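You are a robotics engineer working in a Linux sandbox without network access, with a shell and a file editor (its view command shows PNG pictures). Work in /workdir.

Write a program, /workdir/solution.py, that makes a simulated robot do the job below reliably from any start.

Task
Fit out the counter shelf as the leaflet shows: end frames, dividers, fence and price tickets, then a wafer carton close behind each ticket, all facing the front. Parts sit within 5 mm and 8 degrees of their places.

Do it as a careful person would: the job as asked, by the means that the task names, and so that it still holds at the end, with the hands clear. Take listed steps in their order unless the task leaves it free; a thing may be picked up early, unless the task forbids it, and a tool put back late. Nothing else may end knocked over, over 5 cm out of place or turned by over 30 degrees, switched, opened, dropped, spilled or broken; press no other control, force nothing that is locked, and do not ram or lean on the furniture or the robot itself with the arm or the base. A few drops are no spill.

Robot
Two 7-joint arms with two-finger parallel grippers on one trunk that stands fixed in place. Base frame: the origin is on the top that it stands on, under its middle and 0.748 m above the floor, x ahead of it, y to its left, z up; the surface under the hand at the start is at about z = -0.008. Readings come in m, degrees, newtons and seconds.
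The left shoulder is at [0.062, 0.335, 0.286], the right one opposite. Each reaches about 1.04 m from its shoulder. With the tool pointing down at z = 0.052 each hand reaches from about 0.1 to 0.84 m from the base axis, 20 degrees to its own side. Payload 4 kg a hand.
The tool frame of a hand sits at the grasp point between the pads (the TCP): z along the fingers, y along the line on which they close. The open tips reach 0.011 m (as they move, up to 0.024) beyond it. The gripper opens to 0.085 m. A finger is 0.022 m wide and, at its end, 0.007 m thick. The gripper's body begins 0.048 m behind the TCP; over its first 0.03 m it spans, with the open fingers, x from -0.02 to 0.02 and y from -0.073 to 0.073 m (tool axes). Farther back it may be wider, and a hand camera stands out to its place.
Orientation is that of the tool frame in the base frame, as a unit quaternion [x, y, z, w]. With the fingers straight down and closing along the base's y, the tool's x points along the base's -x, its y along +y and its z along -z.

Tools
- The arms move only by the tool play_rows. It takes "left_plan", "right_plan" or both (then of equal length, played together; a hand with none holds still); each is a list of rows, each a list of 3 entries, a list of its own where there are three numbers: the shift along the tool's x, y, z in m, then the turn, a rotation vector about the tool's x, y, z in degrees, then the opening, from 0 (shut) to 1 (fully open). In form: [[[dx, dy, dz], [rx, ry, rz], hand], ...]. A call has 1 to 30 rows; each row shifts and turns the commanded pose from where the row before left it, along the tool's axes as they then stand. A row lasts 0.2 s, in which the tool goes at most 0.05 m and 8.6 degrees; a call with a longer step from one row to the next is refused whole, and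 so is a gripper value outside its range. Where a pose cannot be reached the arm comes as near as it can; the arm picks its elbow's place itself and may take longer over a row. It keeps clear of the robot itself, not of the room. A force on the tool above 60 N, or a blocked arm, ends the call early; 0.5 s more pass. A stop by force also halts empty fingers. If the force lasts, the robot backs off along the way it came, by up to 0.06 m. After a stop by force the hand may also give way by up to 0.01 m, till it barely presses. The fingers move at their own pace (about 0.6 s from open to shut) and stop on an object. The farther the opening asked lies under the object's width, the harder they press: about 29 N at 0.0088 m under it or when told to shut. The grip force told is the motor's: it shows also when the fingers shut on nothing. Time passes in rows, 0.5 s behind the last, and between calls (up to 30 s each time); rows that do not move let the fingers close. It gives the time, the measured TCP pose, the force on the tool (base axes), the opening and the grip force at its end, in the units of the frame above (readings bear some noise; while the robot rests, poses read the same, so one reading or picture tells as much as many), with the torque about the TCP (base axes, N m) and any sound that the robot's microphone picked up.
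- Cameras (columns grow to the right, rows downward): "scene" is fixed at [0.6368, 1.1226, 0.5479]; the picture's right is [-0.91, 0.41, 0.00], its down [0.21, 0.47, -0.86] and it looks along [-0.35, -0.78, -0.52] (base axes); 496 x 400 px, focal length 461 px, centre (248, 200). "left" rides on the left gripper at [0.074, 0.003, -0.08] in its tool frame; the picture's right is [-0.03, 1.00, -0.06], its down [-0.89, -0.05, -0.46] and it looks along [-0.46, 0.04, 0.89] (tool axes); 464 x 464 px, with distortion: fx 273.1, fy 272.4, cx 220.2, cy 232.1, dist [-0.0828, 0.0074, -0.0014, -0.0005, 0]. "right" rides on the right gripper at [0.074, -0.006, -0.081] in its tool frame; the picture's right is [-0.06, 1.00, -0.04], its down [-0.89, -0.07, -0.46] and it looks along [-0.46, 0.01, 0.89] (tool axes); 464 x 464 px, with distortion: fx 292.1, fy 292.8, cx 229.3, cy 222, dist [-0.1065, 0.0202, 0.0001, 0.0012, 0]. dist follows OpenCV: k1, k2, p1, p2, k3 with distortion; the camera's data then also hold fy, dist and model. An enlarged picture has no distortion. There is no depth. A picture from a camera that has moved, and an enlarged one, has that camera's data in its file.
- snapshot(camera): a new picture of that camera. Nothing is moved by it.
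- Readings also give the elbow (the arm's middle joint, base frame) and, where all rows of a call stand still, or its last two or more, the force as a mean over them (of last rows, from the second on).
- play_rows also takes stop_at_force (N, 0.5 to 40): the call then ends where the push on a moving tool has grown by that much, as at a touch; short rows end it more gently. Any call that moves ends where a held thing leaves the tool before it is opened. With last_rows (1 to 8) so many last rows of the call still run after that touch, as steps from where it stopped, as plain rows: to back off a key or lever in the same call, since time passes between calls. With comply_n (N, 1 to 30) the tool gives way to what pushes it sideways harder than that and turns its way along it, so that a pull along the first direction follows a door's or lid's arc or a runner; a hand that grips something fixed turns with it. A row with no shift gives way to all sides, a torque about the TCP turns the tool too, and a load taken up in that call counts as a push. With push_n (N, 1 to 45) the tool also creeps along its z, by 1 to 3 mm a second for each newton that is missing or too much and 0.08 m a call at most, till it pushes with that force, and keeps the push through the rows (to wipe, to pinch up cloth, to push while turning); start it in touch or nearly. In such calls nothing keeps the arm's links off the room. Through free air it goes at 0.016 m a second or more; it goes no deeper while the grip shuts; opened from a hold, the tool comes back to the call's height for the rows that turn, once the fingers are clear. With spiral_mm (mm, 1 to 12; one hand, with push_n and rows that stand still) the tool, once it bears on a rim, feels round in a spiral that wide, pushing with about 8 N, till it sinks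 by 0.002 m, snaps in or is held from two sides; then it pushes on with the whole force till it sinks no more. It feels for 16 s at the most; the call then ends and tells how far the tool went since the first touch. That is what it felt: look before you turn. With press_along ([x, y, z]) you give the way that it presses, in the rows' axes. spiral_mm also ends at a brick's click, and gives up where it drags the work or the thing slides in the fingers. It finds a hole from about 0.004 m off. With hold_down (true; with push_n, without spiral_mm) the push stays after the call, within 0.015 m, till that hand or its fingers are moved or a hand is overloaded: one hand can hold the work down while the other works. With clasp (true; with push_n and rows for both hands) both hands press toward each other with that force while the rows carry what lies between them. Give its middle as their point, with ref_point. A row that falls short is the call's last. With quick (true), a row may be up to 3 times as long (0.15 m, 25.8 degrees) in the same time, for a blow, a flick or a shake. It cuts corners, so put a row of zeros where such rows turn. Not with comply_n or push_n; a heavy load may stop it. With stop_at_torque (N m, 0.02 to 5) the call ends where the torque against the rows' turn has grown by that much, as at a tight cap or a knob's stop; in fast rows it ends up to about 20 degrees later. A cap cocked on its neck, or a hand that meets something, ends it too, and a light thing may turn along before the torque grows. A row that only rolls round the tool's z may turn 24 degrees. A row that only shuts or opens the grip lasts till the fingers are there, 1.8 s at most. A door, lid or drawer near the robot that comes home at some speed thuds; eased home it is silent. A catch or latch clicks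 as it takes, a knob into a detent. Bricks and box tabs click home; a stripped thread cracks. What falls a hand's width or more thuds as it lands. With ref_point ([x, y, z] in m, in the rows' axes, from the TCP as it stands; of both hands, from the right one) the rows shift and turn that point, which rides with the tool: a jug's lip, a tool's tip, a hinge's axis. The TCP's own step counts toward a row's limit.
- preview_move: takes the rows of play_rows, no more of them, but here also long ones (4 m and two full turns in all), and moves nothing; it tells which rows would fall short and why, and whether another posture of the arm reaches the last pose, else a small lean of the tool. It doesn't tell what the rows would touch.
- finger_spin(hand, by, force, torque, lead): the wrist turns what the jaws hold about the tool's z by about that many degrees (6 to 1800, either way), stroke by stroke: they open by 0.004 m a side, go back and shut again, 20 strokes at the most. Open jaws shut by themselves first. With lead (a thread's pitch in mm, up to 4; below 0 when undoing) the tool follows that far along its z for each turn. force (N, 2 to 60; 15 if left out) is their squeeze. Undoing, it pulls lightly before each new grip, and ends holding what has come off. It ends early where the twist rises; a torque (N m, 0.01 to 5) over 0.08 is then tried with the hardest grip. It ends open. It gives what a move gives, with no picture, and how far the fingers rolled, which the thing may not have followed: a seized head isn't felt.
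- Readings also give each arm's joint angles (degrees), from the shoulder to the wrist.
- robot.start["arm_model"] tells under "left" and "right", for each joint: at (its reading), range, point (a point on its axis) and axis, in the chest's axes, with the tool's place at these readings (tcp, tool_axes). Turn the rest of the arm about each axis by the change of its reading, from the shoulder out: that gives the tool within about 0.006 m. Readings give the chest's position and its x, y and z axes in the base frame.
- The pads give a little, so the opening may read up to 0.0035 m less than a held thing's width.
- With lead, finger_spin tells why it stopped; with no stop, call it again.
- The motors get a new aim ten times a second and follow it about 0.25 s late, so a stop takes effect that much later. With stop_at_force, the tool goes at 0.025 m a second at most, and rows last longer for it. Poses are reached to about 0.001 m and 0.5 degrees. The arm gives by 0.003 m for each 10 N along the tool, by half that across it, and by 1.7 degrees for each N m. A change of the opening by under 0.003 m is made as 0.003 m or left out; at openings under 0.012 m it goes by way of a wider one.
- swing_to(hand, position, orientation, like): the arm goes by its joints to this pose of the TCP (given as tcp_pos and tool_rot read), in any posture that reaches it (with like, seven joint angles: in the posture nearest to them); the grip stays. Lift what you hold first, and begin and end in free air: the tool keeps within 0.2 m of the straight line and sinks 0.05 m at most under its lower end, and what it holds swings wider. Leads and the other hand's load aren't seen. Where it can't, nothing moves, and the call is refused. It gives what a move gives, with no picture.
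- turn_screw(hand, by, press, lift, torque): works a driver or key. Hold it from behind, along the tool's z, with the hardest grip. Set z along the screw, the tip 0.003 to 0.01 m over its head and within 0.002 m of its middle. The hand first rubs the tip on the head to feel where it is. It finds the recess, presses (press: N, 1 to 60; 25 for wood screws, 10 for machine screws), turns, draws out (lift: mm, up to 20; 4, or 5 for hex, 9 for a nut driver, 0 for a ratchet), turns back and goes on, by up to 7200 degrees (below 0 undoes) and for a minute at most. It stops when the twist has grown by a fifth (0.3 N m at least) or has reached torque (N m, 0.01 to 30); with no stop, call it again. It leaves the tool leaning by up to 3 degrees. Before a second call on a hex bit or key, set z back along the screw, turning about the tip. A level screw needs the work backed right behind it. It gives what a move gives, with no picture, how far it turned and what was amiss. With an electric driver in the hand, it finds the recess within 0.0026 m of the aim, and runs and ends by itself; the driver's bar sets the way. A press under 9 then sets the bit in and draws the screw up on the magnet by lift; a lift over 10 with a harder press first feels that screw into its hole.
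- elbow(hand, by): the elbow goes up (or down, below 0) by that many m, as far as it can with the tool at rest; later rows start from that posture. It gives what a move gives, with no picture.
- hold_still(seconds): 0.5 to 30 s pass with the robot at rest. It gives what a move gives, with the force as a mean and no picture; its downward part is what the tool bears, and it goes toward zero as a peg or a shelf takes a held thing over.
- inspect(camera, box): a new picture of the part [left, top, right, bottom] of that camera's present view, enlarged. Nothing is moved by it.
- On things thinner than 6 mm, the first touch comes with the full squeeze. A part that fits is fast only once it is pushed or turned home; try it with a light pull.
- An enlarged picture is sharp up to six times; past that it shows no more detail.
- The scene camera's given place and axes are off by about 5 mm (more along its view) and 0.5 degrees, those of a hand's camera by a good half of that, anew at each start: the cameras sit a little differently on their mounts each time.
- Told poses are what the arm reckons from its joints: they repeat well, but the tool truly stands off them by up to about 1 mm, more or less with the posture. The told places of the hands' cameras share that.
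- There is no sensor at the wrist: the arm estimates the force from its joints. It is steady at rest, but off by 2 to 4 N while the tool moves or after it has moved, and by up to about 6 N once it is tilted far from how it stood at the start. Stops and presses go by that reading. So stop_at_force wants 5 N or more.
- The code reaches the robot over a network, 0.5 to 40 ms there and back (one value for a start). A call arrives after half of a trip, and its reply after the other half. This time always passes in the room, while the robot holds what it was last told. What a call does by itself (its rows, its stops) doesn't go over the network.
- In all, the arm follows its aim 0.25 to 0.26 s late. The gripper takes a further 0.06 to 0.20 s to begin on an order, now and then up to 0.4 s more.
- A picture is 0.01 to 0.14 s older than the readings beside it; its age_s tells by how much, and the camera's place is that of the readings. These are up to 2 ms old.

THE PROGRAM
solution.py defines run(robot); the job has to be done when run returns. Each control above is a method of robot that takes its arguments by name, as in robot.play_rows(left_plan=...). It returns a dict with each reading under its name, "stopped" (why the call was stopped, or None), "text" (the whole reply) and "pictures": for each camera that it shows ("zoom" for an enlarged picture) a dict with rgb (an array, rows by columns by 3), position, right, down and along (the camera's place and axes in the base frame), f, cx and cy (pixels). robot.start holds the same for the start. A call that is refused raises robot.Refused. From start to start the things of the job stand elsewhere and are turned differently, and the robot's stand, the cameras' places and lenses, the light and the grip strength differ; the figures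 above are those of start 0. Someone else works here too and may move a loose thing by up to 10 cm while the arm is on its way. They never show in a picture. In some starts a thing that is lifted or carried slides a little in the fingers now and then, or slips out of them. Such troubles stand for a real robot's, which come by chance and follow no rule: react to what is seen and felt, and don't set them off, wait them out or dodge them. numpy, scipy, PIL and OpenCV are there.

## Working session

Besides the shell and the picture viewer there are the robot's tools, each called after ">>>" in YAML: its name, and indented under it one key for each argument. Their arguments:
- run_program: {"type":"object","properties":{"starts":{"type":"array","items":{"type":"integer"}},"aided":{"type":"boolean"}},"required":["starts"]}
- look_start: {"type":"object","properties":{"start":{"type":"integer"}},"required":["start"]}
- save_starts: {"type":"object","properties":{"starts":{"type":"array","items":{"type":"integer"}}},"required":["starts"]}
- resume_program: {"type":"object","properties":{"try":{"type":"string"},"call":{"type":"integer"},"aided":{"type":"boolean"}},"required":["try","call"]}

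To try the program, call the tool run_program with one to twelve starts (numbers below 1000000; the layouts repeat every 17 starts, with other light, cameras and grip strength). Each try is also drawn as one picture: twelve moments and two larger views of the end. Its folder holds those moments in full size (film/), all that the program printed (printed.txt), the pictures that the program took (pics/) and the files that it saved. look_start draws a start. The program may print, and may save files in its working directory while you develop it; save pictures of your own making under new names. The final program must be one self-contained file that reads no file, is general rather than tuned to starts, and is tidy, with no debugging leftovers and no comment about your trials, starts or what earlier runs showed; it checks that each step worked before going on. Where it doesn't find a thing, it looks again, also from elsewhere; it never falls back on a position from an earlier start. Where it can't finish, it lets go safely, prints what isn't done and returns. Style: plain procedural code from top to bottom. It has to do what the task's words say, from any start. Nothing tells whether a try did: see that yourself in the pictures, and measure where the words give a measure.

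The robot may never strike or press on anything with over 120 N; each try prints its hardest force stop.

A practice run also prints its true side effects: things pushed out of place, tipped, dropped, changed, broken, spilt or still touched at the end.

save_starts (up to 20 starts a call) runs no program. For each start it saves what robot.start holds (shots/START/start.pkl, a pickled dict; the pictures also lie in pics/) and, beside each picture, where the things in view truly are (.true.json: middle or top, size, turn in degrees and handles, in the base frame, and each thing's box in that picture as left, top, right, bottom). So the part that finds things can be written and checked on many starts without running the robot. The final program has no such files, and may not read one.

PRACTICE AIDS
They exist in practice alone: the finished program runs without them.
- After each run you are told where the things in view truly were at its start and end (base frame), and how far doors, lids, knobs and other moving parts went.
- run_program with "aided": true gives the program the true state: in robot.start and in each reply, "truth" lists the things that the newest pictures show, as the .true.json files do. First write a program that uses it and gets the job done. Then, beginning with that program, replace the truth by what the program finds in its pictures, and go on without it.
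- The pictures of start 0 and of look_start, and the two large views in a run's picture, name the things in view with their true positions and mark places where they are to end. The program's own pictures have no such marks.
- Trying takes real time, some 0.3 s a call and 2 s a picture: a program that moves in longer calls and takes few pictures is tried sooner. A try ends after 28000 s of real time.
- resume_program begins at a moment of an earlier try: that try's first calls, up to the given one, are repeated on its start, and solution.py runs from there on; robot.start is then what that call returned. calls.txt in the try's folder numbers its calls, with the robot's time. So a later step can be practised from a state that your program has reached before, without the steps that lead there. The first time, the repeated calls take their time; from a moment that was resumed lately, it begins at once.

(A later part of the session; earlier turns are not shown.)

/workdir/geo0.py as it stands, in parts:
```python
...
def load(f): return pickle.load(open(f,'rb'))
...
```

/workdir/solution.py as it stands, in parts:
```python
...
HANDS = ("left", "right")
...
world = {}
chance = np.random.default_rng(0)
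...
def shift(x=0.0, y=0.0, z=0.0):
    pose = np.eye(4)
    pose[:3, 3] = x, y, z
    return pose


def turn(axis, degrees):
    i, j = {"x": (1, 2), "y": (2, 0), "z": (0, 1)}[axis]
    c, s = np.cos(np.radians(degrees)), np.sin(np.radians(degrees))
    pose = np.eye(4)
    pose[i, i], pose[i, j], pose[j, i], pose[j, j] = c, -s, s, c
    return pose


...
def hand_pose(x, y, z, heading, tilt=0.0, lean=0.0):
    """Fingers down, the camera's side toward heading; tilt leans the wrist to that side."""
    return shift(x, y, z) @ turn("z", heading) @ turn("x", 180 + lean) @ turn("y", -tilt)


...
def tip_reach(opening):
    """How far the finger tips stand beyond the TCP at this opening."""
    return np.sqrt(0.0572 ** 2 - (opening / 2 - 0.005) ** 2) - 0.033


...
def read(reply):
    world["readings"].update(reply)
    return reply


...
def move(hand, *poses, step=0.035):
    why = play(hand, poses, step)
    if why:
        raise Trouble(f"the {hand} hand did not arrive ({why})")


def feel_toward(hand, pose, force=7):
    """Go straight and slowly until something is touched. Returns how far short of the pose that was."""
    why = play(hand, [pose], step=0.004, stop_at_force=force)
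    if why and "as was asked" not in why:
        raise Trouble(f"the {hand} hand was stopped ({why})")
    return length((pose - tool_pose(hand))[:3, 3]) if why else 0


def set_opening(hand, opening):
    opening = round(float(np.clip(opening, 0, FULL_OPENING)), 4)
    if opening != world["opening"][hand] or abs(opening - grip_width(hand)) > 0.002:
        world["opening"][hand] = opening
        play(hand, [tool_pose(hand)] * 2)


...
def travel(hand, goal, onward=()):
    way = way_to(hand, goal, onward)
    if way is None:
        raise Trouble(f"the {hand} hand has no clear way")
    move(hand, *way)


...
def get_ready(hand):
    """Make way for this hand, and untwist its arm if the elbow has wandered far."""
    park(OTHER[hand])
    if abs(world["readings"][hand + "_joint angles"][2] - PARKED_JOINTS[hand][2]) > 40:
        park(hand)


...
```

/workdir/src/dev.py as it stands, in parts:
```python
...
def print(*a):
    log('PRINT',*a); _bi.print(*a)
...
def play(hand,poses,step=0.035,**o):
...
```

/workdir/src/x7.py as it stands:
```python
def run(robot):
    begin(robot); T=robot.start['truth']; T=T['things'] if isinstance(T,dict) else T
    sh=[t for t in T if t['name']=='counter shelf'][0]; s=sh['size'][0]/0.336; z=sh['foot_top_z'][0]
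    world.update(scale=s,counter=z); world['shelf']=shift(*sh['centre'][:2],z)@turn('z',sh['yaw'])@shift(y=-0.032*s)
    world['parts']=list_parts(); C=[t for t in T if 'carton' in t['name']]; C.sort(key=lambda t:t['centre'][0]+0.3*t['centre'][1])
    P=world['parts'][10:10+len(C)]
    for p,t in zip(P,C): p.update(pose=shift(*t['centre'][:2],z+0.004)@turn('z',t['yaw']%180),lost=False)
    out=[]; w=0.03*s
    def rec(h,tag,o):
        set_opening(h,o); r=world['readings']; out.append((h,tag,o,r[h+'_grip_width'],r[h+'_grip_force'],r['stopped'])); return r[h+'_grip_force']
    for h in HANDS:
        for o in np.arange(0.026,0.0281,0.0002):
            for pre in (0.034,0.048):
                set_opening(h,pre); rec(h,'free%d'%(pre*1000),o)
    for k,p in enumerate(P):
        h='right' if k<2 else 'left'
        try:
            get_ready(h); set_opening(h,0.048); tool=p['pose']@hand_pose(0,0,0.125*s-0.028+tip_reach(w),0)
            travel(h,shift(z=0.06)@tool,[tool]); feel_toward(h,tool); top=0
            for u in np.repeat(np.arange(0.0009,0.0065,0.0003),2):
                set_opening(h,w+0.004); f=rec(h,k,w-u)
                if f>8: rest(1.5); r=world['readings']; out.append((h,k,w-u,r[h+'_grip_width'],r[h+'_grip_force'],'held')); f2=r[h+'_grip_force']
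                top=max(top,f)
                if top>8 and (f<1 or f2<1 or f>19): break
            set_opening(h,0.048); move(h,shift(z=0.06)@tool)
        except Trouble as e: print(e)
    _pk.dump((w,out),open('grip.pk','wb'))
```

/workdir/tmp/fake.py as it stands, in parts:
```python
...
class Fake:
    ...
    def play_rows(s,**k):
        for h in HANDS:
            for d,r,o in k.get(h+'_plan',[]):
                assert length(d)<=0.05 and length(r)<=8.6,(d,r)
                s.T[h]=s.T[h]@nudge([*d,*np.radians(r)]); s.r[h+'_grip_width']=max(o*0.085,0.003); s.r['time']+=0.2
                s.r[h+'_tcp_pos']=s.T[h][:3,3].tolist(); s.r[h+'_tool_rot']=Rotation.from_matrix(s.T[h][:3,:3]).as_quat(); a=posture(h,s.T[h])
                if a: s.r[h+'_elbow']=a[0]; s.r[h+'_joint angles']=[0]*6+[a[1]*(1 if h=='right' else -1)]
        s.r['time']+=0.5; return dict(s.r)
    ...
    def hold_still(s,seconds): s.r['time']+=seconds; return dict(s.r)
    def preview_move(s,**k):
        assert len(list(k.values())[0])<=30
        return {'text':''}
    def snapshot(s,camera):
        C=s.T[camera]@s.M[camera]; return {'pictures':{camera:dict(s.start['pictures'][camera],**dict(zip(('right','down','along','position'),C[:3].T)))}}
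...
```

```bash
cd /workdir; python3 - <<'E'
import pickle,numpy as np
for s in(9,16,3):
    w,out=pickle.load(open(f'runs/018_start{s}/grip.pk','rb')); print('start',s,round(w*1000,2))
    if s==9:
      for h in('left','right'):
        for tag in('free34','free48'): print(h[0],tag,*['%.1f'%(1000*(r[3]-r[2])) for r in out if r[0]==h and r[1]==tag])
    for k in range(4):
        R=[r for r in out if r[1]==k]; print(R[0][0][0],k,*[('%.1f:'%(1000*(w-r[2])) if i==0 or r[2]!=R[i-1][2] else '')+('>' if r[5]=='held' else '')+'%.1f'%r[4]+('!' if r[5] not in(None,'held') else '') for i,r in enumerate(R) if r[5]!='held' or abs(r[4]-R[i-1][4])>1])
E
```

```text
start 9 29.38
l free34 0.5 0.3 0.1 -0.1 -0.3 0.6 0.4 0.2 0.0 -0.2 0.4
l free48 0.5 0.3 0.1 -0.1 -0.3 0.6 0.4 0.2 0.0 -0.2 0.4
r free34 0.5 0.3 0.1 -0.1 -0.3 0.2 0.0 -0.2 -0.4 -0.6 0.4
r free48 0.5 0.3 0.1 -0.1 -0.3 0.2 0.0 -0.2 -0.4 -0.6 0.4
r 0 0.9:2.4 0.7 1.2:2.2 3.0 1.5:3.3 3.7 1.8:0.1! 0.1 2.1:0.0 0.0 2.4:0.1 0.1 2.7:0.0 0.1 3.0:0.1 0.1 3.3:0.1 0.0 3.6:0.1 0.0 3.9:0.0 0.1 4.2:0.1 0.2 4.5:0.1 0.0 4.8:0.1 0.1 5.1:0.0 0.0 5.4:0.1 0.1 5.7:0.0 0.1 6.0:1.6 0.3 6.3:0.2 0.2
r 1 0.9:1.1 0.7 1.2:2.1 3.4 1.5:3.5 3.9 1.8:0.1! 0.1 2.1:0.2 0.0 2.4:0.0 0.1 2.7:2.0 0.9 3.0:2.2 3.8 3.3:4.0 3.7 3.6:0.1! 0.0 3.9:0.1 0.1 4.2:0.1 0.1 4.5:0.0 0.0 4.8:0.0 0.0 5.1:0.0 0.2 5.4:0.0 0.1 5.7:0.1 0.1 6.0:0.1 0.0 6.3:0.0 0.1
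l 2 0.9:2.3 0.4 1.2:2.5 3.1 1.5:2.6 3.8 1.8:0.3! 0.4 2.1:0.5 2.3 2.4:0.7 2.6 2.7:3.1 3.7 3.0:3.9 3.6 3.3:0.2! 0.1 3.6:0.0 0.0 3.9:0.1 0.0 4.2:0.1 0.0 4.5:0.1 0.0 4.8:0.0 0.1 5.1:0.1 0.1 5.4:0.0 0.0 5.7:0.0 0.0 6.0:0.6 0.0 6.3:0.1 0.0
l 3 0.9:2.1 1.0 1.2:2.3 2.9 1.5:3.1 4.1 1.8:0.1! 0.1 2.1:0.1 0.2 2.4:0.0 0.0 2.7:0.0 0.1 3.0:0.1 0.1 3.3:0.0 0.1 3.6:0.1 0.0 3.9:0.1 0.1 4.2:0.2 0.2 4.5:0.0 0.0 4.8:0.0 0.0 5.1:0.1 0.1 5.4:0.0 0.0 5.7:0.8 0.3 6.0:0.0 0.1 6.3:2.3 0.8
start 16 30.62
r 0 0.9:1.6 0.4 1.2:2.6 2.9 1.5:3.0 3.5 1.8:0.1! 0.0 2.1:0.1 0.1 2.4:0.0 0.1 2.7:0.1 0.1 3.0:0.1 0.2 3.3:0.0 0.1 3.6:0.0 0.0 3.9:0.1 0.1 4.2:0.1 0.0 4.5:0.0 0.2 4.8:0.3 0.4 5.1:0.4 0.1 5.4:0.1 0.0 5.7:0.1 0.4 6.0:1.2 0.9 6.3:2.7 0.4
r 1 0.9:1.3 2.2 1.2:2.8 1.2 1.5:0.0! 0.0 1.8:0.0 0.0 2.1:0.0 0.0 2.4:0.1 0.1 2.7:0.0 0.0 3.0:0.0 0.1 3.3:0.1 0.2 3.6:0.1 0.0 3.9:0.0 0.0 4.2:0.1 0.0 4.5:0.0 0.1 4.8:0.1 0.1 5.1:0.0 0.0 5.4:1.5 0.5 5.7:0.5 2.3 6.0:0.3 2.6 6.3:2.5 3.5
l 2 0.9:1.9 0.6 1.2:2.4 2.8 1.5:3.0 3.7 1.8:0.1! 0.0 2.1:0.0 0.1 2.4:0.3 0.6 2.7:0.2 0.1 3.0:2.3 1.0 3.3:2.0 0.7 3.6:1.7 2.7 3.9:3.1 3.8 4.2:0.1! 0.1 4.5:0.1 0.0 4.8:0.1 0.1 5.1:0.0 0.1 5.4:0.0 0.1 5.7:0.1 0.1 6.0:0.1 0.1 6.3:1.3 0.6
l 3 0.9:2.0 0.7 1.2:2.3 3.2 1.5:3.1 3.1 1.8:0.7! 0.5 2.1:1.5 0.7 2.4:2.5 3.4 2.7:3.4 3.3 3.0:0.0! 0.1 3.3:0.1 0.1 3.6:0.2 0.5 3.9:0.1 0.1 4.2:0.1 0.4 4.5:1.2 1.1 4.8:2.8 0.5 5.1:2.4 3.3 5.4:0.3! 0.1 5.7:0.1 0.0 6.0:0.1 0.1 6.3:0.0 0.0
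start 3 30.18
r 0 0.9:1.0 0.0 1.2:1.8 1.8 1.5:2.2 3.0 1.8:3.0 2.4 2.1:5.7 3.1 2.4:4.2 4.9 2.7:4.4 5.2 3.0:6.6 6.4 3.3:8.3 6.9 3.6:6.6 8.2 3.9:8.7 8.8 4.2:8.7 8.7 4.5:9.2 8.6 4.8:9.0 8.9 5.1:10.8 8.9 5.4:10.5 9.3 5.7:11.0 9.0 6.0:11.1 10.8 6.3:10.8 11.1
r 1 0.9:1.8 0.2 1.2:1.9 2.6 1.5:2.1 1.8 1.8:2.9 2.6 2.1:4.7 2.5 2.4:4.3 4.5 2.7:4.6 4.1 3.0:6.6 6.7 3.3:7.9 6.6 3.6:8.8 8.1 3.9:9.2 9.2 4.2:8.4 9.0 4.5:10.6 8.4 4.8:10.5 10.2 5.1:11.0 11.2 5.4:10.9 10.6 5.7:11.8 11.4 6.0:10.8 10.6 >11.9 6.3:12.3 11.0
l 2 0.9:1.0 2.0 1.2:2.1 2.4 1.5:2.2 1.9 1.8:2.7 2.4 2.1:3.1 2.7 2.4:4.4 2.6 2.7:4.5 5.2 3.0:5.3 5.3 3.3:6.6 6.6 3.6:6.0 6.3 3.9:8.0 7.6 4.2:8.2 8.3 4.5:8.8 8.7 4.8:9.0 8.7 5.1:8.6 8.7 5.4:9.6 8.5 5.7:9.1 8.9 6.0:10.2 8.2 6.3:10.1 8.5
l 3 0.9:0.8 2.0 1.2:2.4 1.8 1.5:2.7 2.3 1.8:3.0 2.3 2.1:5.0 2.9 2.4:3.8 4.4 2.7:4.6 5.1 3.0:6.4 6.4 3.3:8.5 6.4 3.6:8.1 8.6 3.9:8.7 8.4 4.2:8.9 8.1 4.5:9.6 8.6 4.8:8.5 8.9 5.1:9.2 8.8 5.4:10.7 9.2 5.7:10.7 8.9 6.0:10.2 9.0 6.3:11.0 10.9
```

```bash
cd /workdir; python3 - <<'E'
import pickle,numpy as np
for s in(9,3):
    w,out=pickle.load(open(f'runs/018_start{s}/grip.pk','rb')); print('start',s,round(w*1000,2))
    for k in (0,2):
        R=[r for r in out if r[1]==k and r[5]!='held'][:22]; print(*['%.1f/%.1f/%.1f'%(1000*(w-r[2]),1000*(w-r[3]),r[4]) for r in R])
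E
n=$(grep -n 'left the tool' runs/018_start9/moves.txt | head -1 | cut -d: -f1); sed -n "$((n-5)),$((n+2))p" runs/018_start9/moves.txt | sed -e 's/ [lr] .*model//' | cut -c1-200; grep -h 'left the tool' runs/018_start*/moves.txt | sed -e 's/ [lr] .*model//' -e 's/stopped.*now the//' | cut -c1-200; sed -n 100,104p runs/018_start9/calls.txt | cut -c1-300; ls runs/018_start9
```

```text
start 9 29.38
0.9/0.1/2.4 0.9/0.1/0.7 1.2/0.1/2.2 1.2/0.6/3.0 1.5/0.6/3.3 1.5/0.6/3.7 1.8/1.8/0.1 1.8/1.8/0.1 2.1/1.8/0.0 2.1/1.8/0.0 2.4/2.7/0.1 2.4/2.7/0.1 2.7/2.7/0.0 2.7/2.7/0.1 3.0/2.7/0.1 3.0/2.7/0.1 3.3/3.8/0.1 3.3/3.8/0.0 3.6/3.8/0.1 3.6/3.8/0.0 3.9/3.8/0.0 3.9/3.8/0.1
0.9/0.1/2.3 0.9/0.1/0.4 1.2/0.1/2.5 1.2/0.6/3.1 1.5/0.6/2.6 1.5/0.6/3.8 1.8/1.8/0.3 1.8/1.4/0.4 2.1/1.4/0.5 2.1/1.8/2.3 2.4/1.8/0.7 2.4/1.8/2.6 2.7/1.8/3.1 2.7/1.8/3.7 3.0/1.8/3.9 3.0/1.8/3.6 3.3/3.4/0.2 3.3/3.4/0.1 3.6/3.4/0.0 3.6/3.4/0.0 3.9/3.4/0.1 3.9/3.4/0.0
start 3 30.18
0.9/0.2/1.0 0.9/0.2/0.0 1.2/0.2/1.8 1.2/0.2/1.8 1.5/0.5/2.2 1.5/0.5/3.0 1.8/0.5/3.0 1.8/0.5/2.4 2.1/0.5/5.7 2.1/0.5/3.1 2.4/0.5/4.2 2.4/0.5/4.9 2.7/0.5/4.4 2.7/0.5/5.2 3.0/0.5/6.6 3.0/0.5/6.4 3.3/1.0/8.3 3.3/0.5/6.9 3.6/0.5/6.6 3.6/1.0/8.2 3.9/1.0/8.7 3.9/1.0/8.8
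0.9/0.2/1.0 0.9/0.2/2.0 1.2/0.2/2.1 1.2/0.2/2.4 1.5/0.2/2.2 1.5/0.5/1.9 1.8/0.5/2.7 1.8/0.5/2.4 2.1/0.5/3.1 2.1/1.0/2.7 2.4/1.0/4.4 2.4/1.0/2.6 2.7/1.0/4.5 2.7/1.0/5.2 3.0/1.0/5.3 3.0/1.0/5.3 3.3/1.3/6.6 3.3/1.3/6.6 3.6/1.3/6.0 3.6/1.3/6.3 3.9/1.3/8.0 3.9/1.3/7.6
[131.6 v2] (-34, 53) w 0.0336 0.1 F [0.3, -0.8, -0.1] None []
[132.7 v2] (-34, 53) w 0.0288 3.3 F [0.3, -0.9, 0.0] None []
[133.8 v2] (-34, 53) w 0.0336 0.0 F [0.3, -0.8, -0.2] None []
[134.9 v2] (-35, 53) w 0.0288 3.7 F [0.3, -0.8, 0.1] None []
[136.0 v2] (-34, 53) w 0.0336 0.1 F [0.3, -0.8, -0.2] None []
[137.7 v2] (-35, 52) w 0.0276 0.1 F [1.8, -1.0, -0.4] stopped in row 2 (right hand): the held thing left the tool; the commanded pose is now the []
[138.8 v2] (-34, 53) w 0.0336 0.0 F [1.8, -0.9, -0.4] None []
[140.0 v2] (-34, 53) w 0.0276 0.1 F [1.8, -1.0, -0.4] None []
[135.0 v2] (-38, 39) w 0.0289 0.1 F [0.3, 1.2, -0.9]  []
[227.9 v2] (-30, 38) w 0.0289 0.0 F [0.0, 1.0, 0.8]  []
[338.7 v2] (113, 150) w 0.0289 0.1 F [1.0, 1.1, 0.6]   []
[375.7 v2] (113, 150) w 0.0261 0.1 F [1.1, 1.5, 0.8]   []
[442.6 v2] (107, 148) w 0.0293 0.7 F [0.8, -0.5, 1.0]   []
[461.7 v2] (108, 148) w 0.0277 0.0 F [0.9, -0.5, 0.7]   []
[499.4 v2] (108, 148) w 0.0246 0.3 F [1.0, -0.5, 0.1]   []
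[137.7 v2] (-35, 52) w 0.0276 0.1 F [1.8, -1.0, -0.4]  []
[233.5 v2] (-27, 47) w 0.0272 0.1 F [1.2, 0.3, -2.4]  []
[261.2 v2] (-27, 47) w 0.0265 0.1 F [2.1, 0.6, -2.3]  []
[336.8 v2] None w 0.0276 0.3 F [-1.1, 1.0, -1.1]   []
[360.4 v2] None w 0.026 0.2 F [-1.0, 1.0, -1.1]   []
[442.1 v2] (92, 49) w 0.0276 0.1 F [0.0, 0.9, -2.0]   []
100 124.8 s play_rows
101 126.0 s play_rows
102 127.1 s play_rows
103 128.2 s play_rows
104 129.3 s play_rows
calls.txt
film
film.png
grip.pk
log.txt
moves.txt
pics
printed.txt
solution.py
v001.pk
v002.pk
```

```bash
cd /workdir; python3 - <<'E'
import pickle,numpy as np,re
w,out=pickle.load(open(f'runs/018_start3/grip.pk','rb'))
R=[r for r in out if r[1]==0 and r[5]!='held'][22:]; print(*['%.1f/%.1f/%.1f'%(1000*(w-r[2]),1000*(w-r[3]),r[4]) for r in R])
L=open('runs/018_start3/moves.txt').read().split('\n'); t=[float(l[1:6]) for l in L if l]; print(np.diff(t)[92:135].round(1))
E
cd src; python3 - <<'E'
s=open('x7.py').read()
a=s.index("    for h in HANDS:\n        for o in"); 
s=s[:a]+'''    for k,p in enumerate(P):
        h='right' if k<2 else 'left'
        def rd(r): return (r['time'],r[h+'_grip_width'],r[h+'_grip_force'])
        try:
            get_ready(h); set_opening(h,0.048); tool=p['pose']@hand_pose(0,0,0.125*s-0.028+tip_reach(w),0)
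            travel(h,shift(z=0.06)@tool,[tool]); feel_toward(h,tool); u,pre=((0.0035,0.066),(0.0022,0.066),(0.0035,w+0.004),(0.005,0.066))[k]
            for n in range(14):
                set_opening(h,pre); t0=world['readings']['time']
                r=read(robot.play_rows(**{h+'_plan':[[[0.0006*(-1)**n,0,0],[0,0,0],(w-u)/0.085]]})); tr=[rd(r)]; st=r['stopped']
                for j in range(14):
                    _tm.sleep(0.06 if j<8 else 0.25)
                    r=robot.preview_move(**{h+'_plan':[[[0,0,0],[0,0,0],(w-u)/0.085]]})
                    if h+'_grip_force' not in r:
                        if n>1 and j%4!=1: continue
                        r=robot.snapshot(camera=h)
                    tr.append(rd(r))
                world['opening'][h]=w-u; out.append((k,u,pre,t0,tr,st))
                if tr[-1][2]<1: break
            set_opening(h,0.048); move(h,shift(z=0.06)@tool)
        except Trouble as e: print(e)
    _pk.dump((w,out),open('grip.pk','wb'))
'''
open('x8.py','w').write(s)
E
cat p[0-9]_*.py dev.py x8.py > ../solution.py
```

```text
4.2/1.0/8.7 4.2/1.0/8.7 4.5/1.8/9.2 4.5/1.3/8.6 4.8/1.3/9.0 4.8/1.3/8.9 5.1/2.1/10.8 5.1/1.8/8.9 5.4/2.1/10.5 5.4/2.1/9.3 5.7/2.7/11.0 5.7/2.1/9.0 6.0/2.7/11.1 6.0/2.7/10.8 6.3/2.7/10.8 6.3/2.7/11.1
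[0.9 0.9 1.1 1.1 1.1 1.1 1.2 1.1 1.1 1.1 1.1 0.9 1.8 1.1 1.1 1.1 1.1 1.2
 1.1 0.9 1.1 1.1 1.1 1.1 1.1 1.1 1.2 1.1 1.1 1.1 1.1 1.1 1.3 3.3 1.1 1.2
 1.1 1.1 1.3 3.3 1.1 3.1 1.1]
```

>>> run_program:
  starts: [9,16]
  aided: true

```text
start 9: the program crashed; ended at 19 s after 13 calls; force stops 0; side effects: wj wafers green is still touched; picture: runs/019_start9/film.png
truly, at the start (base frame, m): counter shelf middle [0.368, 0.366, 0.07], turned -142.0 degrees; wire fence middle [0.635, 0.636, 0.028], turned -43.0 degrees; tall end frame middle [0.658, 0.483, 0.049], turned -133.0 degrees; tall end frame middle [0.614, 0.524, 0.049], turned -133.0 degrees; low wire divider middle [0.569, 0.566, 0.029], turned -133.0 degrees; low wire divider middle [0.525, 0.605, 0.029], turned -133.0 degrees; low wire divider middle [0.482, 0.645, 0.029], turned -133.0 degrees; red price ticket middle [0.118, 0.268, 0.023], turned 46.0 degrees; raspberry wafer carton middle [0.179, 0.085, 0.06], turned 46.0 degrees; yellow price ticket middle [0.088, 0.174, 0.023], turned -134.0 degrees; honey wafer carton middle [0.241, 0.148, 0.06], turned 46.0 degrees; green price ticket middle [0.15, 0.237, 0.023], turned 46.0 degrees; pandan wafer carton middle [0.133, 0.129, 0.06], turned 46.0 degrees; purple price ticket middle [0.056, 0.205, 0.023], turned 46.0 degrees; taro wafer carton middle [0.195, 0.192, 0.06], turned 46.0 degrees; counter shelf leaflet middle [0.576, 0.083, 0.127], turned -142.0 degrees
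truly, at the end (base frame, m): counter shelf middle [0.368, 0.366, 0.07], turned -142.0 degrees; wire fence middle [0.635, 0.636, 0.028], turned -43.0 degrees; tall end frame middle [0.658, 0.483, 0.049], turned -133.0 degrees; tall end frame middle [0.614, 0.524, 0.049], turned -133.0 degrees; low wire divider middle [0.569, 0.566, 0.029], turned -133.0 degrees; low wire divider middle [0.525, 0.605, 0.029], turned -133.0 degrees; low wire divider middle [0.482, 0.645, 0.029], turned -133.0 degrees; red price ticket middle [0.118, 0.268, 0.023], turned 46.0 degrees; raspberry wafer carton middle [0.179, 0.085, 0.06], turned 46.0 degrees; yellow price ticket middle [0.088, 0.174, 0.023], turned -134.0 degrees; honey wafer carton middle [0.241, 0.148, 0.06], turned 46.0 degrees; green price ticket middle [0.15, 0.237, 0.023], turned 46.0 degrees; pandan wafer carton middle [0.134, 0.129, 0.06], turned 46.0 degrees; purple price ticket middle [0.056, 0.205, 0.023], turned 46.0 degrees; taro wafer carton middle [0.195, 0.192, 0.06], turned 46.0 degrees; delivery insert middle [0.154, 0.171, 0.005], turned -134.0 degrees
Traceback (most recent call last):
  File "solution.py", line 1832, in run
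    tr.append(rd(r))
              ~~^^^
  File "solution.py", line 1819, in rd
    def rd(r): return (r['time'],r[h+'_grip_width'],r[h+'_grip_force'])
                       ~^^^^^^^^
KeyError: 'time'

start 16: the program crashed; ended at 17 s after 12 calls; force stops 0; side effects: wj wafers red broken; picture: runs/019_start16/film.png
truly, at the start (base frame, m): counter shelf middle [0.296, 0.336, 0.077], turned -136.0 degrees; wire fence middle [0.596, 0.578, 0.033], turned -39.0 degrees; tall end frame middle [0.63, 0.421, 0.055], turned -129.0 degrees; tall end frame middle [0.582, 0.46, 0.055], turned -129.0 degrees; low wire divider middle [0.532, 0.501, 0.034], turned -129.0 degrees; low wire divider middle [0.484, 0.539, 0.034], turned -129.0 degrees; low wire divider middle [0.437, 0.578, 0.034], turned -129.0 degrees; red price ticket middle [0.061, 0.211, 0.028], turned 48.0 degrees; raspberry wafer carton middle [0.084, 0.068, 0.066], turned 49.0 degrees; yellow price ticket middle [0.096, 0.181, 0.028], turned -132.0 degrees; honey wafer carton middle [0.145, 0.137, 0.066], turned 47.0 degrees; pandan wafer carton middle [0.134, 0.024, 0.066], turned -132.0 degrees; purple price ticket middle [0.035, 0.112, 0.028], turned -132.0 degrees; taro wafer carton middle [0.195, 0.093, 0.066], turned 48.0 degrees; counter shelf leaflet middle [0.583, 0.092, 0.131], turned -132.0 degrees; drilled block middle [0.549, 0.52, 0.008], turned -129.0 degrees
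truly, at the end (base frame, m): counter shelf middle [0.296, 0.336, 0.077], turned -136.0 degrees; wire fence middle [0.596, 0.578, 0.033], turned -39.0 degrees; tall end frame middle [0.63, 0.421, 0.055], turned -129.0 degrees; tall end frame middle [0.582, 0.46, 0.055], turned -129.0 degrees; low wire divider middle [0.532, 0.501, 0.034], turned -129.0 degrees; low wire divider middle [0.484, 0.539, 0.034], turned -129.0 degrees; low wire divider middle [0.437, 0.578, 0.034], turned -129.0 degrees; red price ticket middle [0.061, 0.211, 0.028], turned 48.0 degrees; raspberry wafer carton middle [0.085, 0.069, 0.066], turned 49.0 degrees; yellow price ticket middle [0.096, 0.181, 0.028], turned -132.0 degrees; honey wafer carton middle [0.145, 0.137, 0.066], turned 47.0 degrees; green price ticket middle [0.001, 0.143, 0.028], turned 48.0 degrees; pandan wafer carton middle [0.134, 0.024, 0.066], turned -132.0 degrees; purple price ticket middle [0.035, 0.112, 0.028], turned -132.0 degrees; taro wafer carton middle [0.195, 0.093, 0.066], turned 48.0 degrees; delivery insert middle [0.103, 0.113, 0.009], turned -132.0 degrees
Traceback (most recent call last):
  File "solution.py", line 1832, in run
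    tr.append(rd(r))
              ~~^^^
  File "solution.py", line 1819, in rd
    def rd(r): return (r['time'],r[h+'_grip_width'],r[h+'_grip_force'])
                       ~^^^^^^^^
KeyError: 'time'
```

```bash
cd /workdir; python3 - <<'E'
import pickle,numpy as np
for s in(9,16):
    w,out=pickle.load(open(f'runs/019_start{s}/grip.pk','rb')); print('start',s,round(w*1000,2))
    for k in range(4):
        R=[r for r in out if r[0]==k]
        if not R: continue
        print(k,R[0][1:3],len(R),'max',[max(x[2] for x in r[4]) for r in R])
        for r in (R[0],R[-1]) if len(R)>1 else R: print('   ',bool(r[5]),*['%.2f:%.1f/%.1f'%(t-r[3],1000*(w-x),f) for t,x,f in r[4]][::2 if len(r[4])>8 else 1])
E
```

```text
Traceback (most recent call last):
  File "<stdin>", line 3, in <module>
FileNotFoundError: [Errno 2] No such file or directory: 'runs/019_start9/grip.pk'
```

```bash
cd /workdir/src; python3 - <<'E'
s=open('x8.py').read()
a=s.index("                for j in range(14):"); b=s.index("                world['opening'][h]=w-u")
s=s[:a]+'''                if n==k==0: r=robot.snapshot(camera=h); print(list(r),r['text'][:300])
                for j in range(4): tr.append(rd(read(robot.hold_still(seconds=0.5))))
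'''+s[b:]
open('x8.py','w').write(s)
E
cat p[0-9]_*.py dev.py x8.py > ../solution.py; cat > ../tmp/an10.py <<'E'
import pickle,numpy as np,glob,sys
for f in glob.glob(f'/workdir/runs/{sys.argv[1]}_start*/grip.pk'):
    w,out=pickle.load(open(f,'rb')); print(f[14:26],round(w*1000,2))
    for k in range(4):
        R=[r for r in out if r[0]==k]
        if not R: continue
        print(k,np.round(R[0][1:3],4),len(R),'max',[max(x[2] for x in r[4]) for r in R])
        for r in (R[0],R[-1]) if len(R)>1 else R: print('   ',bool(r[5]),*['%.2f:%.1f/%.1f'%(t-r[3],1000*(w-x),f) for t,x,f in r[4]])
E
```

```text
(no output)
```

>>> run_program:
  starts: [9,16]
  aided: true

```text
start 9: the program ran to its end; ended at 274 s after 232 calls; force stops 0; side effects: wj wafers red broken; wj wafers green broken; picture: runs/020_start9/film.png
truly, at the start (base frame, m): counter shelf middle [0.368, 0.366, 0.07], turned -142.0 degrees; wire fence middle [0.635, 0.636, 0.028], turned -43.0 degrees; tall end frame middle [0.658, 0.483, 0.049], turned -133.0 degrees; tall end frame middle [0.614, 0.524, 0.049], turned -133.0 degrees; low wire divider middle [0.569, 0.566, 0.029], turned -133.0 degrees; low wire divider middle [0.525, 0.605, 0.029], turned -133.0 degrees; low wire divider middle [0.482, 0.645, 0.029], turned -133.0 degrees; red price ticket middle [0.118, 0.268, 0.023], turned 46.0 degrees; raspberry wafer carton middle [0.179, 0.085, 0.06], turned 46.0 degrees; yellow price ticket middle [0.088, 0.174, 0.023], turned -134.0 degrees; honey wafer carton middle [0.241, 0.148, 0.06], turned 46.0 degrees; green price ticket middle [0.15, 0.237, 0.023], turned 46.0 degrees; pandan wafer carton middle [0.133, 0.129, 0.06], turned 46.0 degrees; purple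 price ticket middle [0.056, 0.205, 0.023], turned 46.0 degrees; taro wafer carton middle [0.195, 0.192, 0.06], turned 46.0 degrees; counter shelf leaflet middle [0.576, 0.083, 0.127], turned -142.0 degrees
truly, at the end (base frame, m): counter shelf middle [0.407, 0.333, 0.07], turned -140.0 degrees; wire fence middle [0.635, 0.636, 0.028], turned -43.0 degrees; tall end frame middle [0.658, 0.483, 0.049], turned -133.0 degrees; tall end frame middle [0.614, 0.524, 0.049], turned -133.0 degrees; low wire divider middle [0.569, 0.566, 0.029], turned -133.0 degrees; low wire divider middle [0.525, 0.605, 0.029], turned -133.0 degrees; low wire divider middle [0.482, 0.645, 0.029], turned -133.0 degrees; red price ticket middle [0.118, 0.268, 0.023], turned 46.0 degrees; raspberry wafer carton middle [0.179, 0.085, 0.06], turned 46.0 degrees; yellow price ticket middle [0.088, 0.174, 0.023], turned -134.0 degrees; honey wafer carton middle [0.241, 0.146, 0.06], turned 46.0 degrees; green price ticket middle [0.15, 0.237, 0.023], turned 46.0 degrees; pandan wafer carton middle [0.134, 0.129, 0.06], turned 46.0 degrees; purple price ticket middle [0.056, 0.205, 0.023], turned 46.0 degrees; taro wafer carton middle [0.195, 0.192, 0.06], turned 46.0 degrees; delivery insert middle [0.154, 0.171, 0.005], turned -134.0 degrees
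['stopped', 'text', 'taken', 'truth', 'pictures'] taken

start 16: the program ran to its end; ended at 250 s after 212 calls; force stops 0; side effects: wj wafers red broken; wj wafers green broken; picture: runs/020_start16/film.png
truly, at the start (base frame, m): counter shelf middle [0.296, 0.336, 0.077], turned -136.0 degrees; wire fence middle [0.596, 0.578, 0.033], turned -39.0 degrees; tall end frame middle [0.63, 0.421, 0.055], turned -129.0 degrees; tall end frame middle [0.582, 0.46, 0.055], turned -129.0 degrees; low wire divider middle [0.532, 0.501, 0.034], turned -129.0 degrees; low wire divider middle [0.484, 0.539, 0.034], turned -129.0 degrees; low wire divider middle [0.437, 0.578, 0.034], turned -129.0 degrees; red price ticket middle [0.061, 0.211, 0.028], turned 48.0 degrees; raspberry wafer carton middle [0.084, 0.068, 0.066], turned 49.0 degrees; yellow price ticket middle [0.096, 0.181, 0.028], turned -132.0 degrees; honey wafer carton middle [0.145, 0.137, 0.066], turned 47.0 degrees; pandan wafer carton middle [0.134, 0.024, 0.066], turned -132.0 degrees; purple price ticket middle [0.035, 0.112, 0.028], turned -132.0 degrees; taro wafer carton middle [0.195, 0.093, 0.066], turned 48.0 degrees; counter shelf leaflet middle [0.583, 0.092, 0.131], turned -132.0 degrees; drilled block middle [0.549, 0.52, 0.008], turned -129.0 degrees
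truly, at the end (base frame, m): counter shelf middle [0.296, 0.336, 0.077], turned -136.0 degrees; wire fence middle [0.596, 0.578, 0.033], turned -39.0 degrees; tall end frame middle [0.63, 0.421, 0.055], turned -129.0 degrees; tall end frame middle [0.582, 0.46, 0.055], turned -129.0 degrees; low wire divider middle [0.532, 0.501, 0.034], turned -129.0 degrees; low wire divider middle [0.484, 0.539, 0.034], turned -129.0 degrees; low wire divider middle [0.437, 0.578, 0.034], turned -129.0 degrees; red price ticket middle [0.061, 0.212, 0.028], turned 48.0 degrees; raspberry wafer carton middle [0.085, 0.069, 0.066], turned 49.0 degrees; yellow price ticket middle [0.096, 0.181, 0.028], turned -132.0 degrees; honey wafer carton middle [0.146, 0.137, 0.066], turned 47.0 degrees; green price ticket middle [0.0, 0.143, 0.028], turned 48.0 degrees; pandan wafer carton middle [0.134, 0.024, 0.066], turned -132.0 degrees; purple price ticket middle [0.035, 0.112, 0.028], turned -132.0 degrees; taro wafer carton middle [0.196, 0.092, 0.066], turned 48.0 degrees; delivery insert middle [0.103, 0.113, 0.009], turned -132.0 degrees
['stopped', 'text', 'taken', 'truth', 'pictures'] taken
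```

```bash
cd /workdir; python3 tmp/an10.py 020
```

```text
020_start9/g 29.38
0 [0.0035 0.066 ] 4 max [8.8, 9.2, 9.2, 9.1]
    False 1.30:2.2/8.5 2.40:2.2/8.5 3.40:2.2/8.6 4.40:2.2/8.8 5.40:2.2/8.6
    False 1.10:2.2/9.1 2.10:-5.7/0.1 3.20:3.8/0.0 4.20:3.8/0.1 5.20:3.8/0.0
1 [0.0022 0.066 ] 1 max [14.1]
    False 1.30:1.0/14.1 2.40:-7.8/0.0 3.40:1.8/0.0 4.40:1.8/0.2 5.40:1.8/0.0
2 [0.0035 0.0334] 14 max [9.7, 9.5, 9.8, 9.5, 9.3, 9.3, 10.0, 9.6, 10.1, 9.8, 9.6, 9.4, 9.0, 9.6]
    False 1.10:1.8/9.0 2.10:1.8/9.7 3.10:1.8/9.2 4.20:1.8/9.3 5.20:1.8/9.5
    False 1.10:1.8/9.1 2.10:1.8/9.6 3.10:1.8/9.0 4.20:1.8/9.1 5.20:1.8/9.0
3 [0.005 0.066] 14 max [5.5, 9.0, 6.3, 8.8, 6.3, 8.7, 5.9, 9.3, 7.9, 5.8, 8.6, 8.4, 6.4, 8.7]
    False 1.90:3.4/5.2 2.90:3.4/5.5 3.90:3.4/5.5 4.90:3.4/5.3 6.00:3.4/5.5
    False 1.30:3.8/8.3 2.30:3.8/8.4 3.30:3.8/8.2 4.30:3.8/8.6 5.40:3.8/8.7
020_start16/ 30.62
0 [0.0035 0.066 ] 1 max [12.5]
    False 1.30:2.5/12.5 2.30:3.3/0.0 3.30:3.3/0.1 4.30:3.3/0.2 5.40:3.3/0.1
1 [0.0022 0.066 ] 1 max [12.4]
    False 1.10:1.3/12.4 2.10:-1.0/1.4 3.10:2.5/0.0 4.10:2.5/0.0 5.20:2.5/0.0
2 [0.0035 0.0346] 14 max [9.9, 8.4, 8.2, 8.9, 8.2, 8.6, 8.6, 8.3, 8.5, 8.2, 8.8, 8.2, 8.2, 8.7]
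    False 0.90:1.7/9.9 1.90:1.7/8.9 3.00:1.7/9.0 4.00:1.7/9.1 5.00:1.7/9.3
    False 1.10:1.7/7.8 2.10:1.7/7.9 3.20:1.7/8.3 4.20:1.7/7.9 5.20:1.7/8.7
3 [0.005 0.066] 14 max [7.5, 9.3, 5.4, 8.5, 5.6, 8.3, 9.0, 5.7, 9.1, 5.0, 8.7, 5.7, 8.3, 8.5]
    False 1.90:3.3/6.9 2.90:3.3/7.5 3.90:3.3/7.0 4.90:3.3/6.8 5.90:3.3/6.9
    False 1.40:3.3/7.9 2.40:3.3/8.4 3.40:3.3/8.5 4.40:3.3/7.8 5.40:3.3/8.5
```

```bash
cd /workdir/src; python3 - <<'E'
s=open('x7.py').read()
a=s.index("    for h in HANDS:\n        for o in"); 
s=s[:a]+'''    off=int(s*1e4)
    for k,p in enumerate(P):
        h='right' if k<2 else 'left'
        def rd(r): return (r['time'],r[h+'_grip_width'],r[h+'_grip_force'])
        try:
            if k==0: set_opening(h,0); print('shut',rd(world['readings']))
            get_ready(h); set_opening(h,0.048); tool=p['pose']@hand_pose(0,0,0.125*s-0.028+tip_reach(w),0)
            travel(h,shift(z=0.06)@tool,[tool]); feel_toward(h,tool); u,pre=(0.0029,0.0035,0.0042,0.005)[(k+off)%4],w+0.004
            for n in range(20):
                set_opening(h,0.048); T=tool@shift(y=chance.uniform(-1,1)*0.001)@turn('z',chance.uniform(-2,2))@turn('x',chance.uniform(-.7,.7)); move(h,T)
                set_opening(h,pre); t0=world['readings']['time']; set_opening(h,w-u+chance.uniform(-1,1)*0.0002); tr=[rd(world['readings'])]; st=world['readings']['stopped']
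                play(h,[shift(z=0.008)@T],step=0.002); tr.append(rd(world['readings'])); play(h,[T],step=0.002); tr.append(rd(world['readings']))
                out.append((k,u,pre,t0,tr,st))
                if tr[-1][2]<1: break
            set_opening(h,0.048); move(h,shift(z=0.06)@tool)
        except Trouble as e: print(e)
    _pk.dump((w,out),open('grip.pk','wb'))
'''
open('x8.py','w').write(s)
E
cat p[0-9]_*.py dev.py x8.py > ../solution.py; cat > ../tmp/an10.py <<'E'
import pickle,numpy as np,glob,sys
for f in sorted(glob.glob(f'/workdir/runs/{sys.argv[1]}_start*/grip.pk')):
    w,out=pickle.load(open(f,'rb')); print(f[14:26],round(w*1000,2))
    for k in range(4):
        R=[r for r in out if r[0]==k]
        if not R: continue
        F=np.array([[x[2] for x in r[4]] for r in R]); fm=lambda r:' '.join('%.1f:%.1f/%.1f'%(t-r[3],1000*(w-x),f) for t,x,f in r[4])
        print(' ',k,'u%.1f'%(1000*R[0][1]),'n',len(R),'F %.1f..%.1f'%(F[:-1].min(initial=99),F.max()),'|',fm(R[0]),'|',fm(R[-1]) if len(R)>1 else '')
E
```

```text
(no output)
```

>>> run_program:
  starts: [9,16,2,4,6]
  aided: true

```text
start 9: the program ran to its end; ended at 254 s after 192 calls; force stops 0; side effects: wj wafers red broken; wj wafers green broken; wj wafers purple broken; picture: runs/021_start9/film.png
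truly, at the start (base frame, m): counter shelf middle [0.368, 0.366, 0.07], turned -142.0 degrees; wire fence middle [0.635, 0.636, 0.028], turned -43.0 degrees; tall end frame middle [0.658, 0.483, 0.049], turned -133.0 degrees; tall end frame middle [0.614, 0.524, 0.049], turned -133.0 degrees; low wire divider middle [0.569, 0.566, 0.029], turned -133.0 degrees; low wire divider middle [0.525, 0.605, 0.029], turned -133.0 degrees; low wire divider middle [0.482, 0.645, 0.029], turned -133.0 degrees; red price ticket middle [0.118, 0.268, 0.023], turned 46.0 degrees; raspberry wafer carton middle [0.179, 0.085, 0.06], turned 46.0 degrees; yellow price ticket middle [0.088, 0.174, 0.023], turned -134.0 degrees; honey wafer carton middle [0.241, 0.148, 0.06], turned 46.0 degrees; green price ticket middle [0.15, 0.237, 0.023], turned 46.0 degrees; pandan wafer carton middle [0.133, 0.129, 0.06], turned 46.0 degrees; purple price ticket middle [0.056, 0.205, 0.023], turned 46.0 degrees; taro wafer carton middle [0.195, 0.192, 0.06], turned 46.0 degrees; counter shelf leaflet middle [0.576, 0.083, 0.127], turned -142.0 degrees
truly, at the end (base frame, m): counter shelf middle [0.368, 0.366, 0.07], turned -142.0 degrees; wire fence middle [0.635, 0.636, 0.028], turned -43.0 degrees; tall end frame middle [0.658, 0.483, 0.049], turned -133.0 degrees; tall end frame middle [0.614, 0.524, 0.049], turned -133.0 degrees; low wire divider middle [0.569, 0.566, 0.029], turned -133.0 degrees; low wire divider middle [0.525, 0.605, 0.029], turned -133.0 degrees; low wire divider middle [0.482, 0.645, 0.029], turned -133.0 degrees; red price ticket middle [0.118, 0.267, 0.023], turned 46.0 degrees; raspberry wafer carton middle [0.179, 0.084, 0.06], turned 48.0 degrees; yellow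 price ticket middle [0.088, 0.174, 0.023], turned -134.0 degrees; honey wafer carton middle [0.242, 0.147, 0.06], turned 46.0 degrees; green price ticket middle [0.149, 0.237, 0.023], turned 46.0 degrees; pandan wafer carton middle [0.133, 0.128, 0.06], turned 47.0 degrees; purple price ticket middle [0.056, 0.204, 0.023], turned 46.0 degrees; taro wafer carton middle [0.195, 0.192, 0.06], turned 48.0 degrees; delivery insert middle [0.154, 0.171, 0.005], turned -134.0 degrees
shut (1.6, 0.0, 29.6)

start 16: the program ran to its end; ended at 502 s after 394 calls; force stops 0; side effects: wj wafers red broken; picture: runs/021_start16/film.png
truly, at the start (base frame, m): counter shelf middle [0.296, 0.336, 0.077], turned -136.0 degrees; wire fence middle [0.596, 0.578, 0.033], turned -39.0 degrees; tall end frame middle [0.63, 0.421, 0.055], turned -129.0 degrees; tall end frame middle [0.582, 0.46, 0.055], turned -129.0 degrees; low wire divider middle [0.532, 0.501, 0.034], turned -129.0 degrees; low wire divider middle [0.484, 0.539, 0.034], turned -129.0 degrees; low wire divider middle [0.437, 0.578, 0.034], turned -129.0 degrees; red price ticket middle [0.061, 0.211, 0.028], turned 48.0 degrees; raspberry wafer carton middle [0.084, 0.068, 0.066], turned 49.0 degrees; yellow price ticket middle [0.096, 0.181, 0.028], turned -132.0 degrees; honey wafer carton middle [0.145, 0.137, 0.066], turned 47.0 degrees; pandan wafer carton middle [0.134, 0.024, 0.066], turned -132.0 degrees; purple price ticket middle [0.035, 0.112, 0.028], turned -132.0 degrees; taro wafer carton middle [0.195, 0.093, 0.066], turned 48.0 degrees; counter shelf leaflet middle [0.583, 0.092, 0.131], turned -132.0 degrees; drilled block middle [0.549, 0.52, 0.008], turned -129.0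 degrees
truly, at the end (base frame, m): counter shelf middle [0.296, 0.336, 0.077], turned -136.0 degrees; wire fence middle [0.596, 0.578, 0.033], turned -39.0 degrees; tall end frame middle [0.63, 0.421, 0.055], turned -129.0 degrees; tall end frame middle [0.582, 0.46, 0.055], turned -129.0 degrees; low wire divider middle [0.532, 0.501, 0.034], turned -129.0 degrees; low wire divider middle [0.484, 0.539, 0.034], turned -129.0 degrees; low wire divider middle [0.437, 0.578, 0.034], turned -129.0 degrees; red price ticket middle [0.061, 0.212, 0.028], turned 48.0 degrees; raspberry wafer carton middle [0.085, 0.068, 0.066], turned 50.0 degrees; yellow price ticket middle [0.095, 0.181, 0.028], turned -132.0 degrees; honey wafer carton middle [0.145, 0.136, 0.066], turned 47.0 degrees; green price ticket middle [0.0, 0.143, 0.028], turned 48.0 degrees; pandan wafer carton middle [0.133, 0.025, 0.066], turned -132.0 degrees; purple price ticket middle [0.034, 0.112, 0.028], turned -132.0 degrees; taro wafer carton middle [0.194, 0.093, 0.066], turned 47.0 degrees; delivery insert middle [0.103, 0.113, 0.009], turned -132.0 degrees
shut (1.6, 0.0, 27.4)

start 2: the program ran to its end; ended at 317 s after 244 calls; force stops 0; side effects: wj wafers yellow broken; wj wafers purple broken; picture: runs/021_start2/film.png
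truly, at the start (base frame, m): counter shelf middle [0.389, 0.354, 0.069], turned -136.0 degrees; wire fence middle [0.575, 0.656, 0.028], turned -29.0 degrees; tall end frame middle [0.63, 0.518, 0.048], turned -119.0 degrees; tall end frame middle [0.581, 0.545, 0.048], turned -119.0 degrees; low wire divider middle [0.528, 0.574, 0.03], turned -119.0 degrees; low wire divider middle [0.479, 0.602, 0.03], turned -119.0 degrees; low wire divider middle [0.429, 0.629, 0.03], turned -119.0 degrees; red price ticket middle [0.077, 0.147, 0.024], turned -132.0 degrees; raspberry wafer carton middle [0.122, 0.105, 0.059], turned -132.0 degrees; yellow price ticket middle [0.134, 0.209, 0.024], turned 48.0 degrees; honey wafer carton middle [0.167, 0.064, 0.059], turned 48.0 degrees; green price ticket middle [0.102, 0.238, 0.024], turned 48.0 degrees; pandan wafer carton middle [0.225, 0.127, 0.059], turned -132.0 degrees; purple price ticket middle [0.045, 0.175, 0.024], turned -132.0 degrees; taro wafer carton middle [0.179, 0.168, 0.059], turned 48.0 degrees; counter shelf leaflet middle [0.581, 0.077, 0.129], turned -118.0 degrees
truly, at the end (base frame, m): counter shelf middle [0.389, 0.354, 0.069], turned -136.0 degrees; wire fence middle [0.575, 0.656, 0.028], turned -29.0 degrees; tall end frame middle [0.63, 0.518, 0.048], turned -119.0 degrees; tall end frame middle [0.581, 0.545, 0.048], turned -119.0 degrees; low wire divider middle [0.528, 0.574, 0.03], turned -119.0 degrees; low wire divider middle [0.479, 0.602, 0.03], turned -119.0 degrees; low wire divider middle [0.429, 0.629, 0.03], turned -119.0 degrees; red price ticket middle [0.077, 0.147, 0.024], turned -132.0 degrees; raspberry wafer carton middle [0.123, 0.105, 0.059], turned -130.0 degrees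; yellow price ticket middle [0.134, 0.21, 0.024], turned 48.0 degrees; honey wafer carton middle [0.168, 0.065, 0.059], turned 50.0 degrees; green price ticket middle [0.103, 0.239, 0.024], turned 48.0 degrees; pandan wafer carton middle [0.225, 0.129, 0.059], turned -133.0 degrees; purple price ticket middle [0.045, 0.176, 0.024], turned -132.0 degrees; taro wafer carton middle [0.18, 0.169, 0.059], turned 50.0 degrees; delivery insert middle [0.141, 0.147, 0.006], turned -132.0 degrees
shut (1.6, 0.0, 29.6)

start 4: the program ran to its end; ended at 562 s after 454 calls; force stops 0; side effects: wj wafers red broken; picture: runs/021_start4/film.png
truly, at the start (base frame, m): counter shelf middle [0.397, 0.38, 0.072], turned -153.0 degrees; wire fence middle [0.661, 0.638, 0.029], turned -62.0 degrees; tall end frame middle [0.632, 0.485, 0.05], turned -152.0 degrees; tall end frame middle [0.604, 0.537, 0.05], turned -152.0 degrees; low wire divider middle [0.574, 0.593, 0.03], turned -152.0 degrees; low wire divider middle [0.546, 0.645, 0.03], turned -152.0 degrees; low wire divider middle [0.518, 0.697, 0.03], turned -152.0 degrees; red price ticket middle [0.072, 0.228, 0.024], turned 42.0 degrees; raspberry wafer carton middle [0.144, 0.147, 0.061], turned 42.0 degrees; yellow price ticket middle [0.102, 0.195, 0.024], turned 42.0 degrees; honey wafer carton middle [0.254, 0.158, 0.061], turned 42.0 degrees; green price ticket middle [0.139, 0.287, 0.024], turned 42.0 degrees; pandan wafer carton middle [0.187, 0.099, 0.061], turned 42.0 degrees; purple price ticket middle [0.168, 0.254, 0.024], turned 42.0 degrees; taro wafer carton middle [0.211, 0.206, 0.061], turned 40.0 degrees; counter shelf leaflet middle [0.592, 0.098, 0.128], turned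 -133.0 degrees
truly, at the end (base frame, m): counter shelf middle [0.397, 0.38, 0.072], turned -153.0 degrees; wire fence middle [0.661, 0.638, 0.029], turned -62.0 degrees; tall end frame middle [0.632, 0.485, 0.05], turned -152.0 degrees; tall end frame middle [0.604, 0.537, 0.05], turned -152.0 degrees; low wire divider middle [0.574, 0.593, 0.03], turned -152.0 degrees; low wire divider middle [0.546, 0.645, 0.03], turned -152.0 degrees; low wire divider middle [0.518, 0.697, 0.03], turned -152.0 degrees; red price ticket middle [0.073, 0.228, 0.024], turned 41.0 degrees; raspberry wafer carton middle [0.144, 0.147, 0.061], turned 42.0 degrees; yellow price ticket middle [0.102, 0.195, 0.024], turned 41.0 degrees; honey wafer carton middle [0.253, 0.158, 0.061], turned 40.0 degrees; green price ticket middle [0.139, 0.287, 0.024], turned 41.0 degrees; pandan wafer carton middle [0.187, 0.099, 0.061], turned 42.0 degrees; purple price ticket middle [0.169, 0.254, 0.024], turned 41.0 degrees; taro wafer carton middle [0.211, 0.205, 0.061], turned 39.0 degrees; delivery insert middle [0.168, 0.187, 0.005], turned -139.0 degrees
shut (1.6, 0.0, 24.8)

start 6: the program ran to its end; ended at 613 s after 508 calls; force stops 0; side effects: none; picture: runs/021_start6/film.png
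truly, at the start (base frame, m): counter shelf middle [0.359, 0.369, 0.072], turned -136.0 degrees; wire fence middle [0.639, 0.643, 0.027], turned -43.0 degrees; tall end frame middle [0.661, 0.481, 0.049], turned -133.0 degrees; tall end frame middle [0.616, 0.524, 0.049], turned -133.0 degrees; low wire divider middle [0.568, 0.569, 0.028], turned -133.0 degrees; low wire divider middle [0.523, 0.611, 0.028], turned -133.0 degrees; low wire divider middle [0.477, 0.653, 0.028], turned -133.0 degrees; red price ticket middle [0.049, 0.201, 0.022], turned 46.0 degrees; raspberry wafer carton middle [0.13, 0.122, 0.061], turned 45.0 degrees; yellow price ticket middle [0.147, 0.236, 0.022], turned 46.0 degrees; honey wafer carton middle [0.243, 0.142, 0.061], turned -134.0 degrees; green price ticket middle [0.113, 0.268, 0.022], turned 46.0 degrees; pandan wafer carton middle [0.179, 0.075, 0.061], turned 46.0 degrees; purple price ticket middle [0.082, 0.169, 0.022], turned 46.0 degrees; taro wafer carton middle [0.195, 0.189, 0.061], turned 46.0 degrees; drilled block middle [0.586, 0.587, 0.001], turned -133.0 degrees
truly, at the end (base frame, m): counter shelf middle [0.359, 0.369, 0.072], turned -136.0 degrees; wire fence middle [0.639, 0.643, 0.027], turned -43.0 degrees; tall end frame middle [0.661, 0.481, 0.049], turned -133.0 degrees; tall end frame middle [0.616, 0.524, 0.049], turned -133.0 degrees; low wire divider middle [0.568, 0.569, 0.028], turned -133.0 degrees; low wire divider middle [0.523, 0.611, 0.028], turned -133.0 degrees; low wire divider middle [0.477, 0.653, 0.028], turned -133.0 degrees; red price ticket middle [0.048, 0.201, 0.022], turned 46.0 degrees; raspberry wafer carton middle [0.13, 0.122, 0.061], turned 44.0 degrees; yellow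 price ticket middle [0.146, 0.236, 0.022], turned 46.0 degrees; honey wafer carton middle [0.243, 0.142, 0.061], turned -134.0 degrees; green price ticket middle [0.112, 0.268, 0.022], turned 46.0 degrees; pandan wafer carton middle [0.178, 0.075, 0.061], turned 47.0 degrees; purple price ticket middle [0.081, 0.169, 0.022], turned 46.0 degrees; taro wafer carton middle [0.195, 0.189, 0.061], turned 46.0 degrees; delivery insert middle [0.151, 0.167, 0.002], turned -134.0 degrees
shut (1.9, 0.0, 21.0)
```

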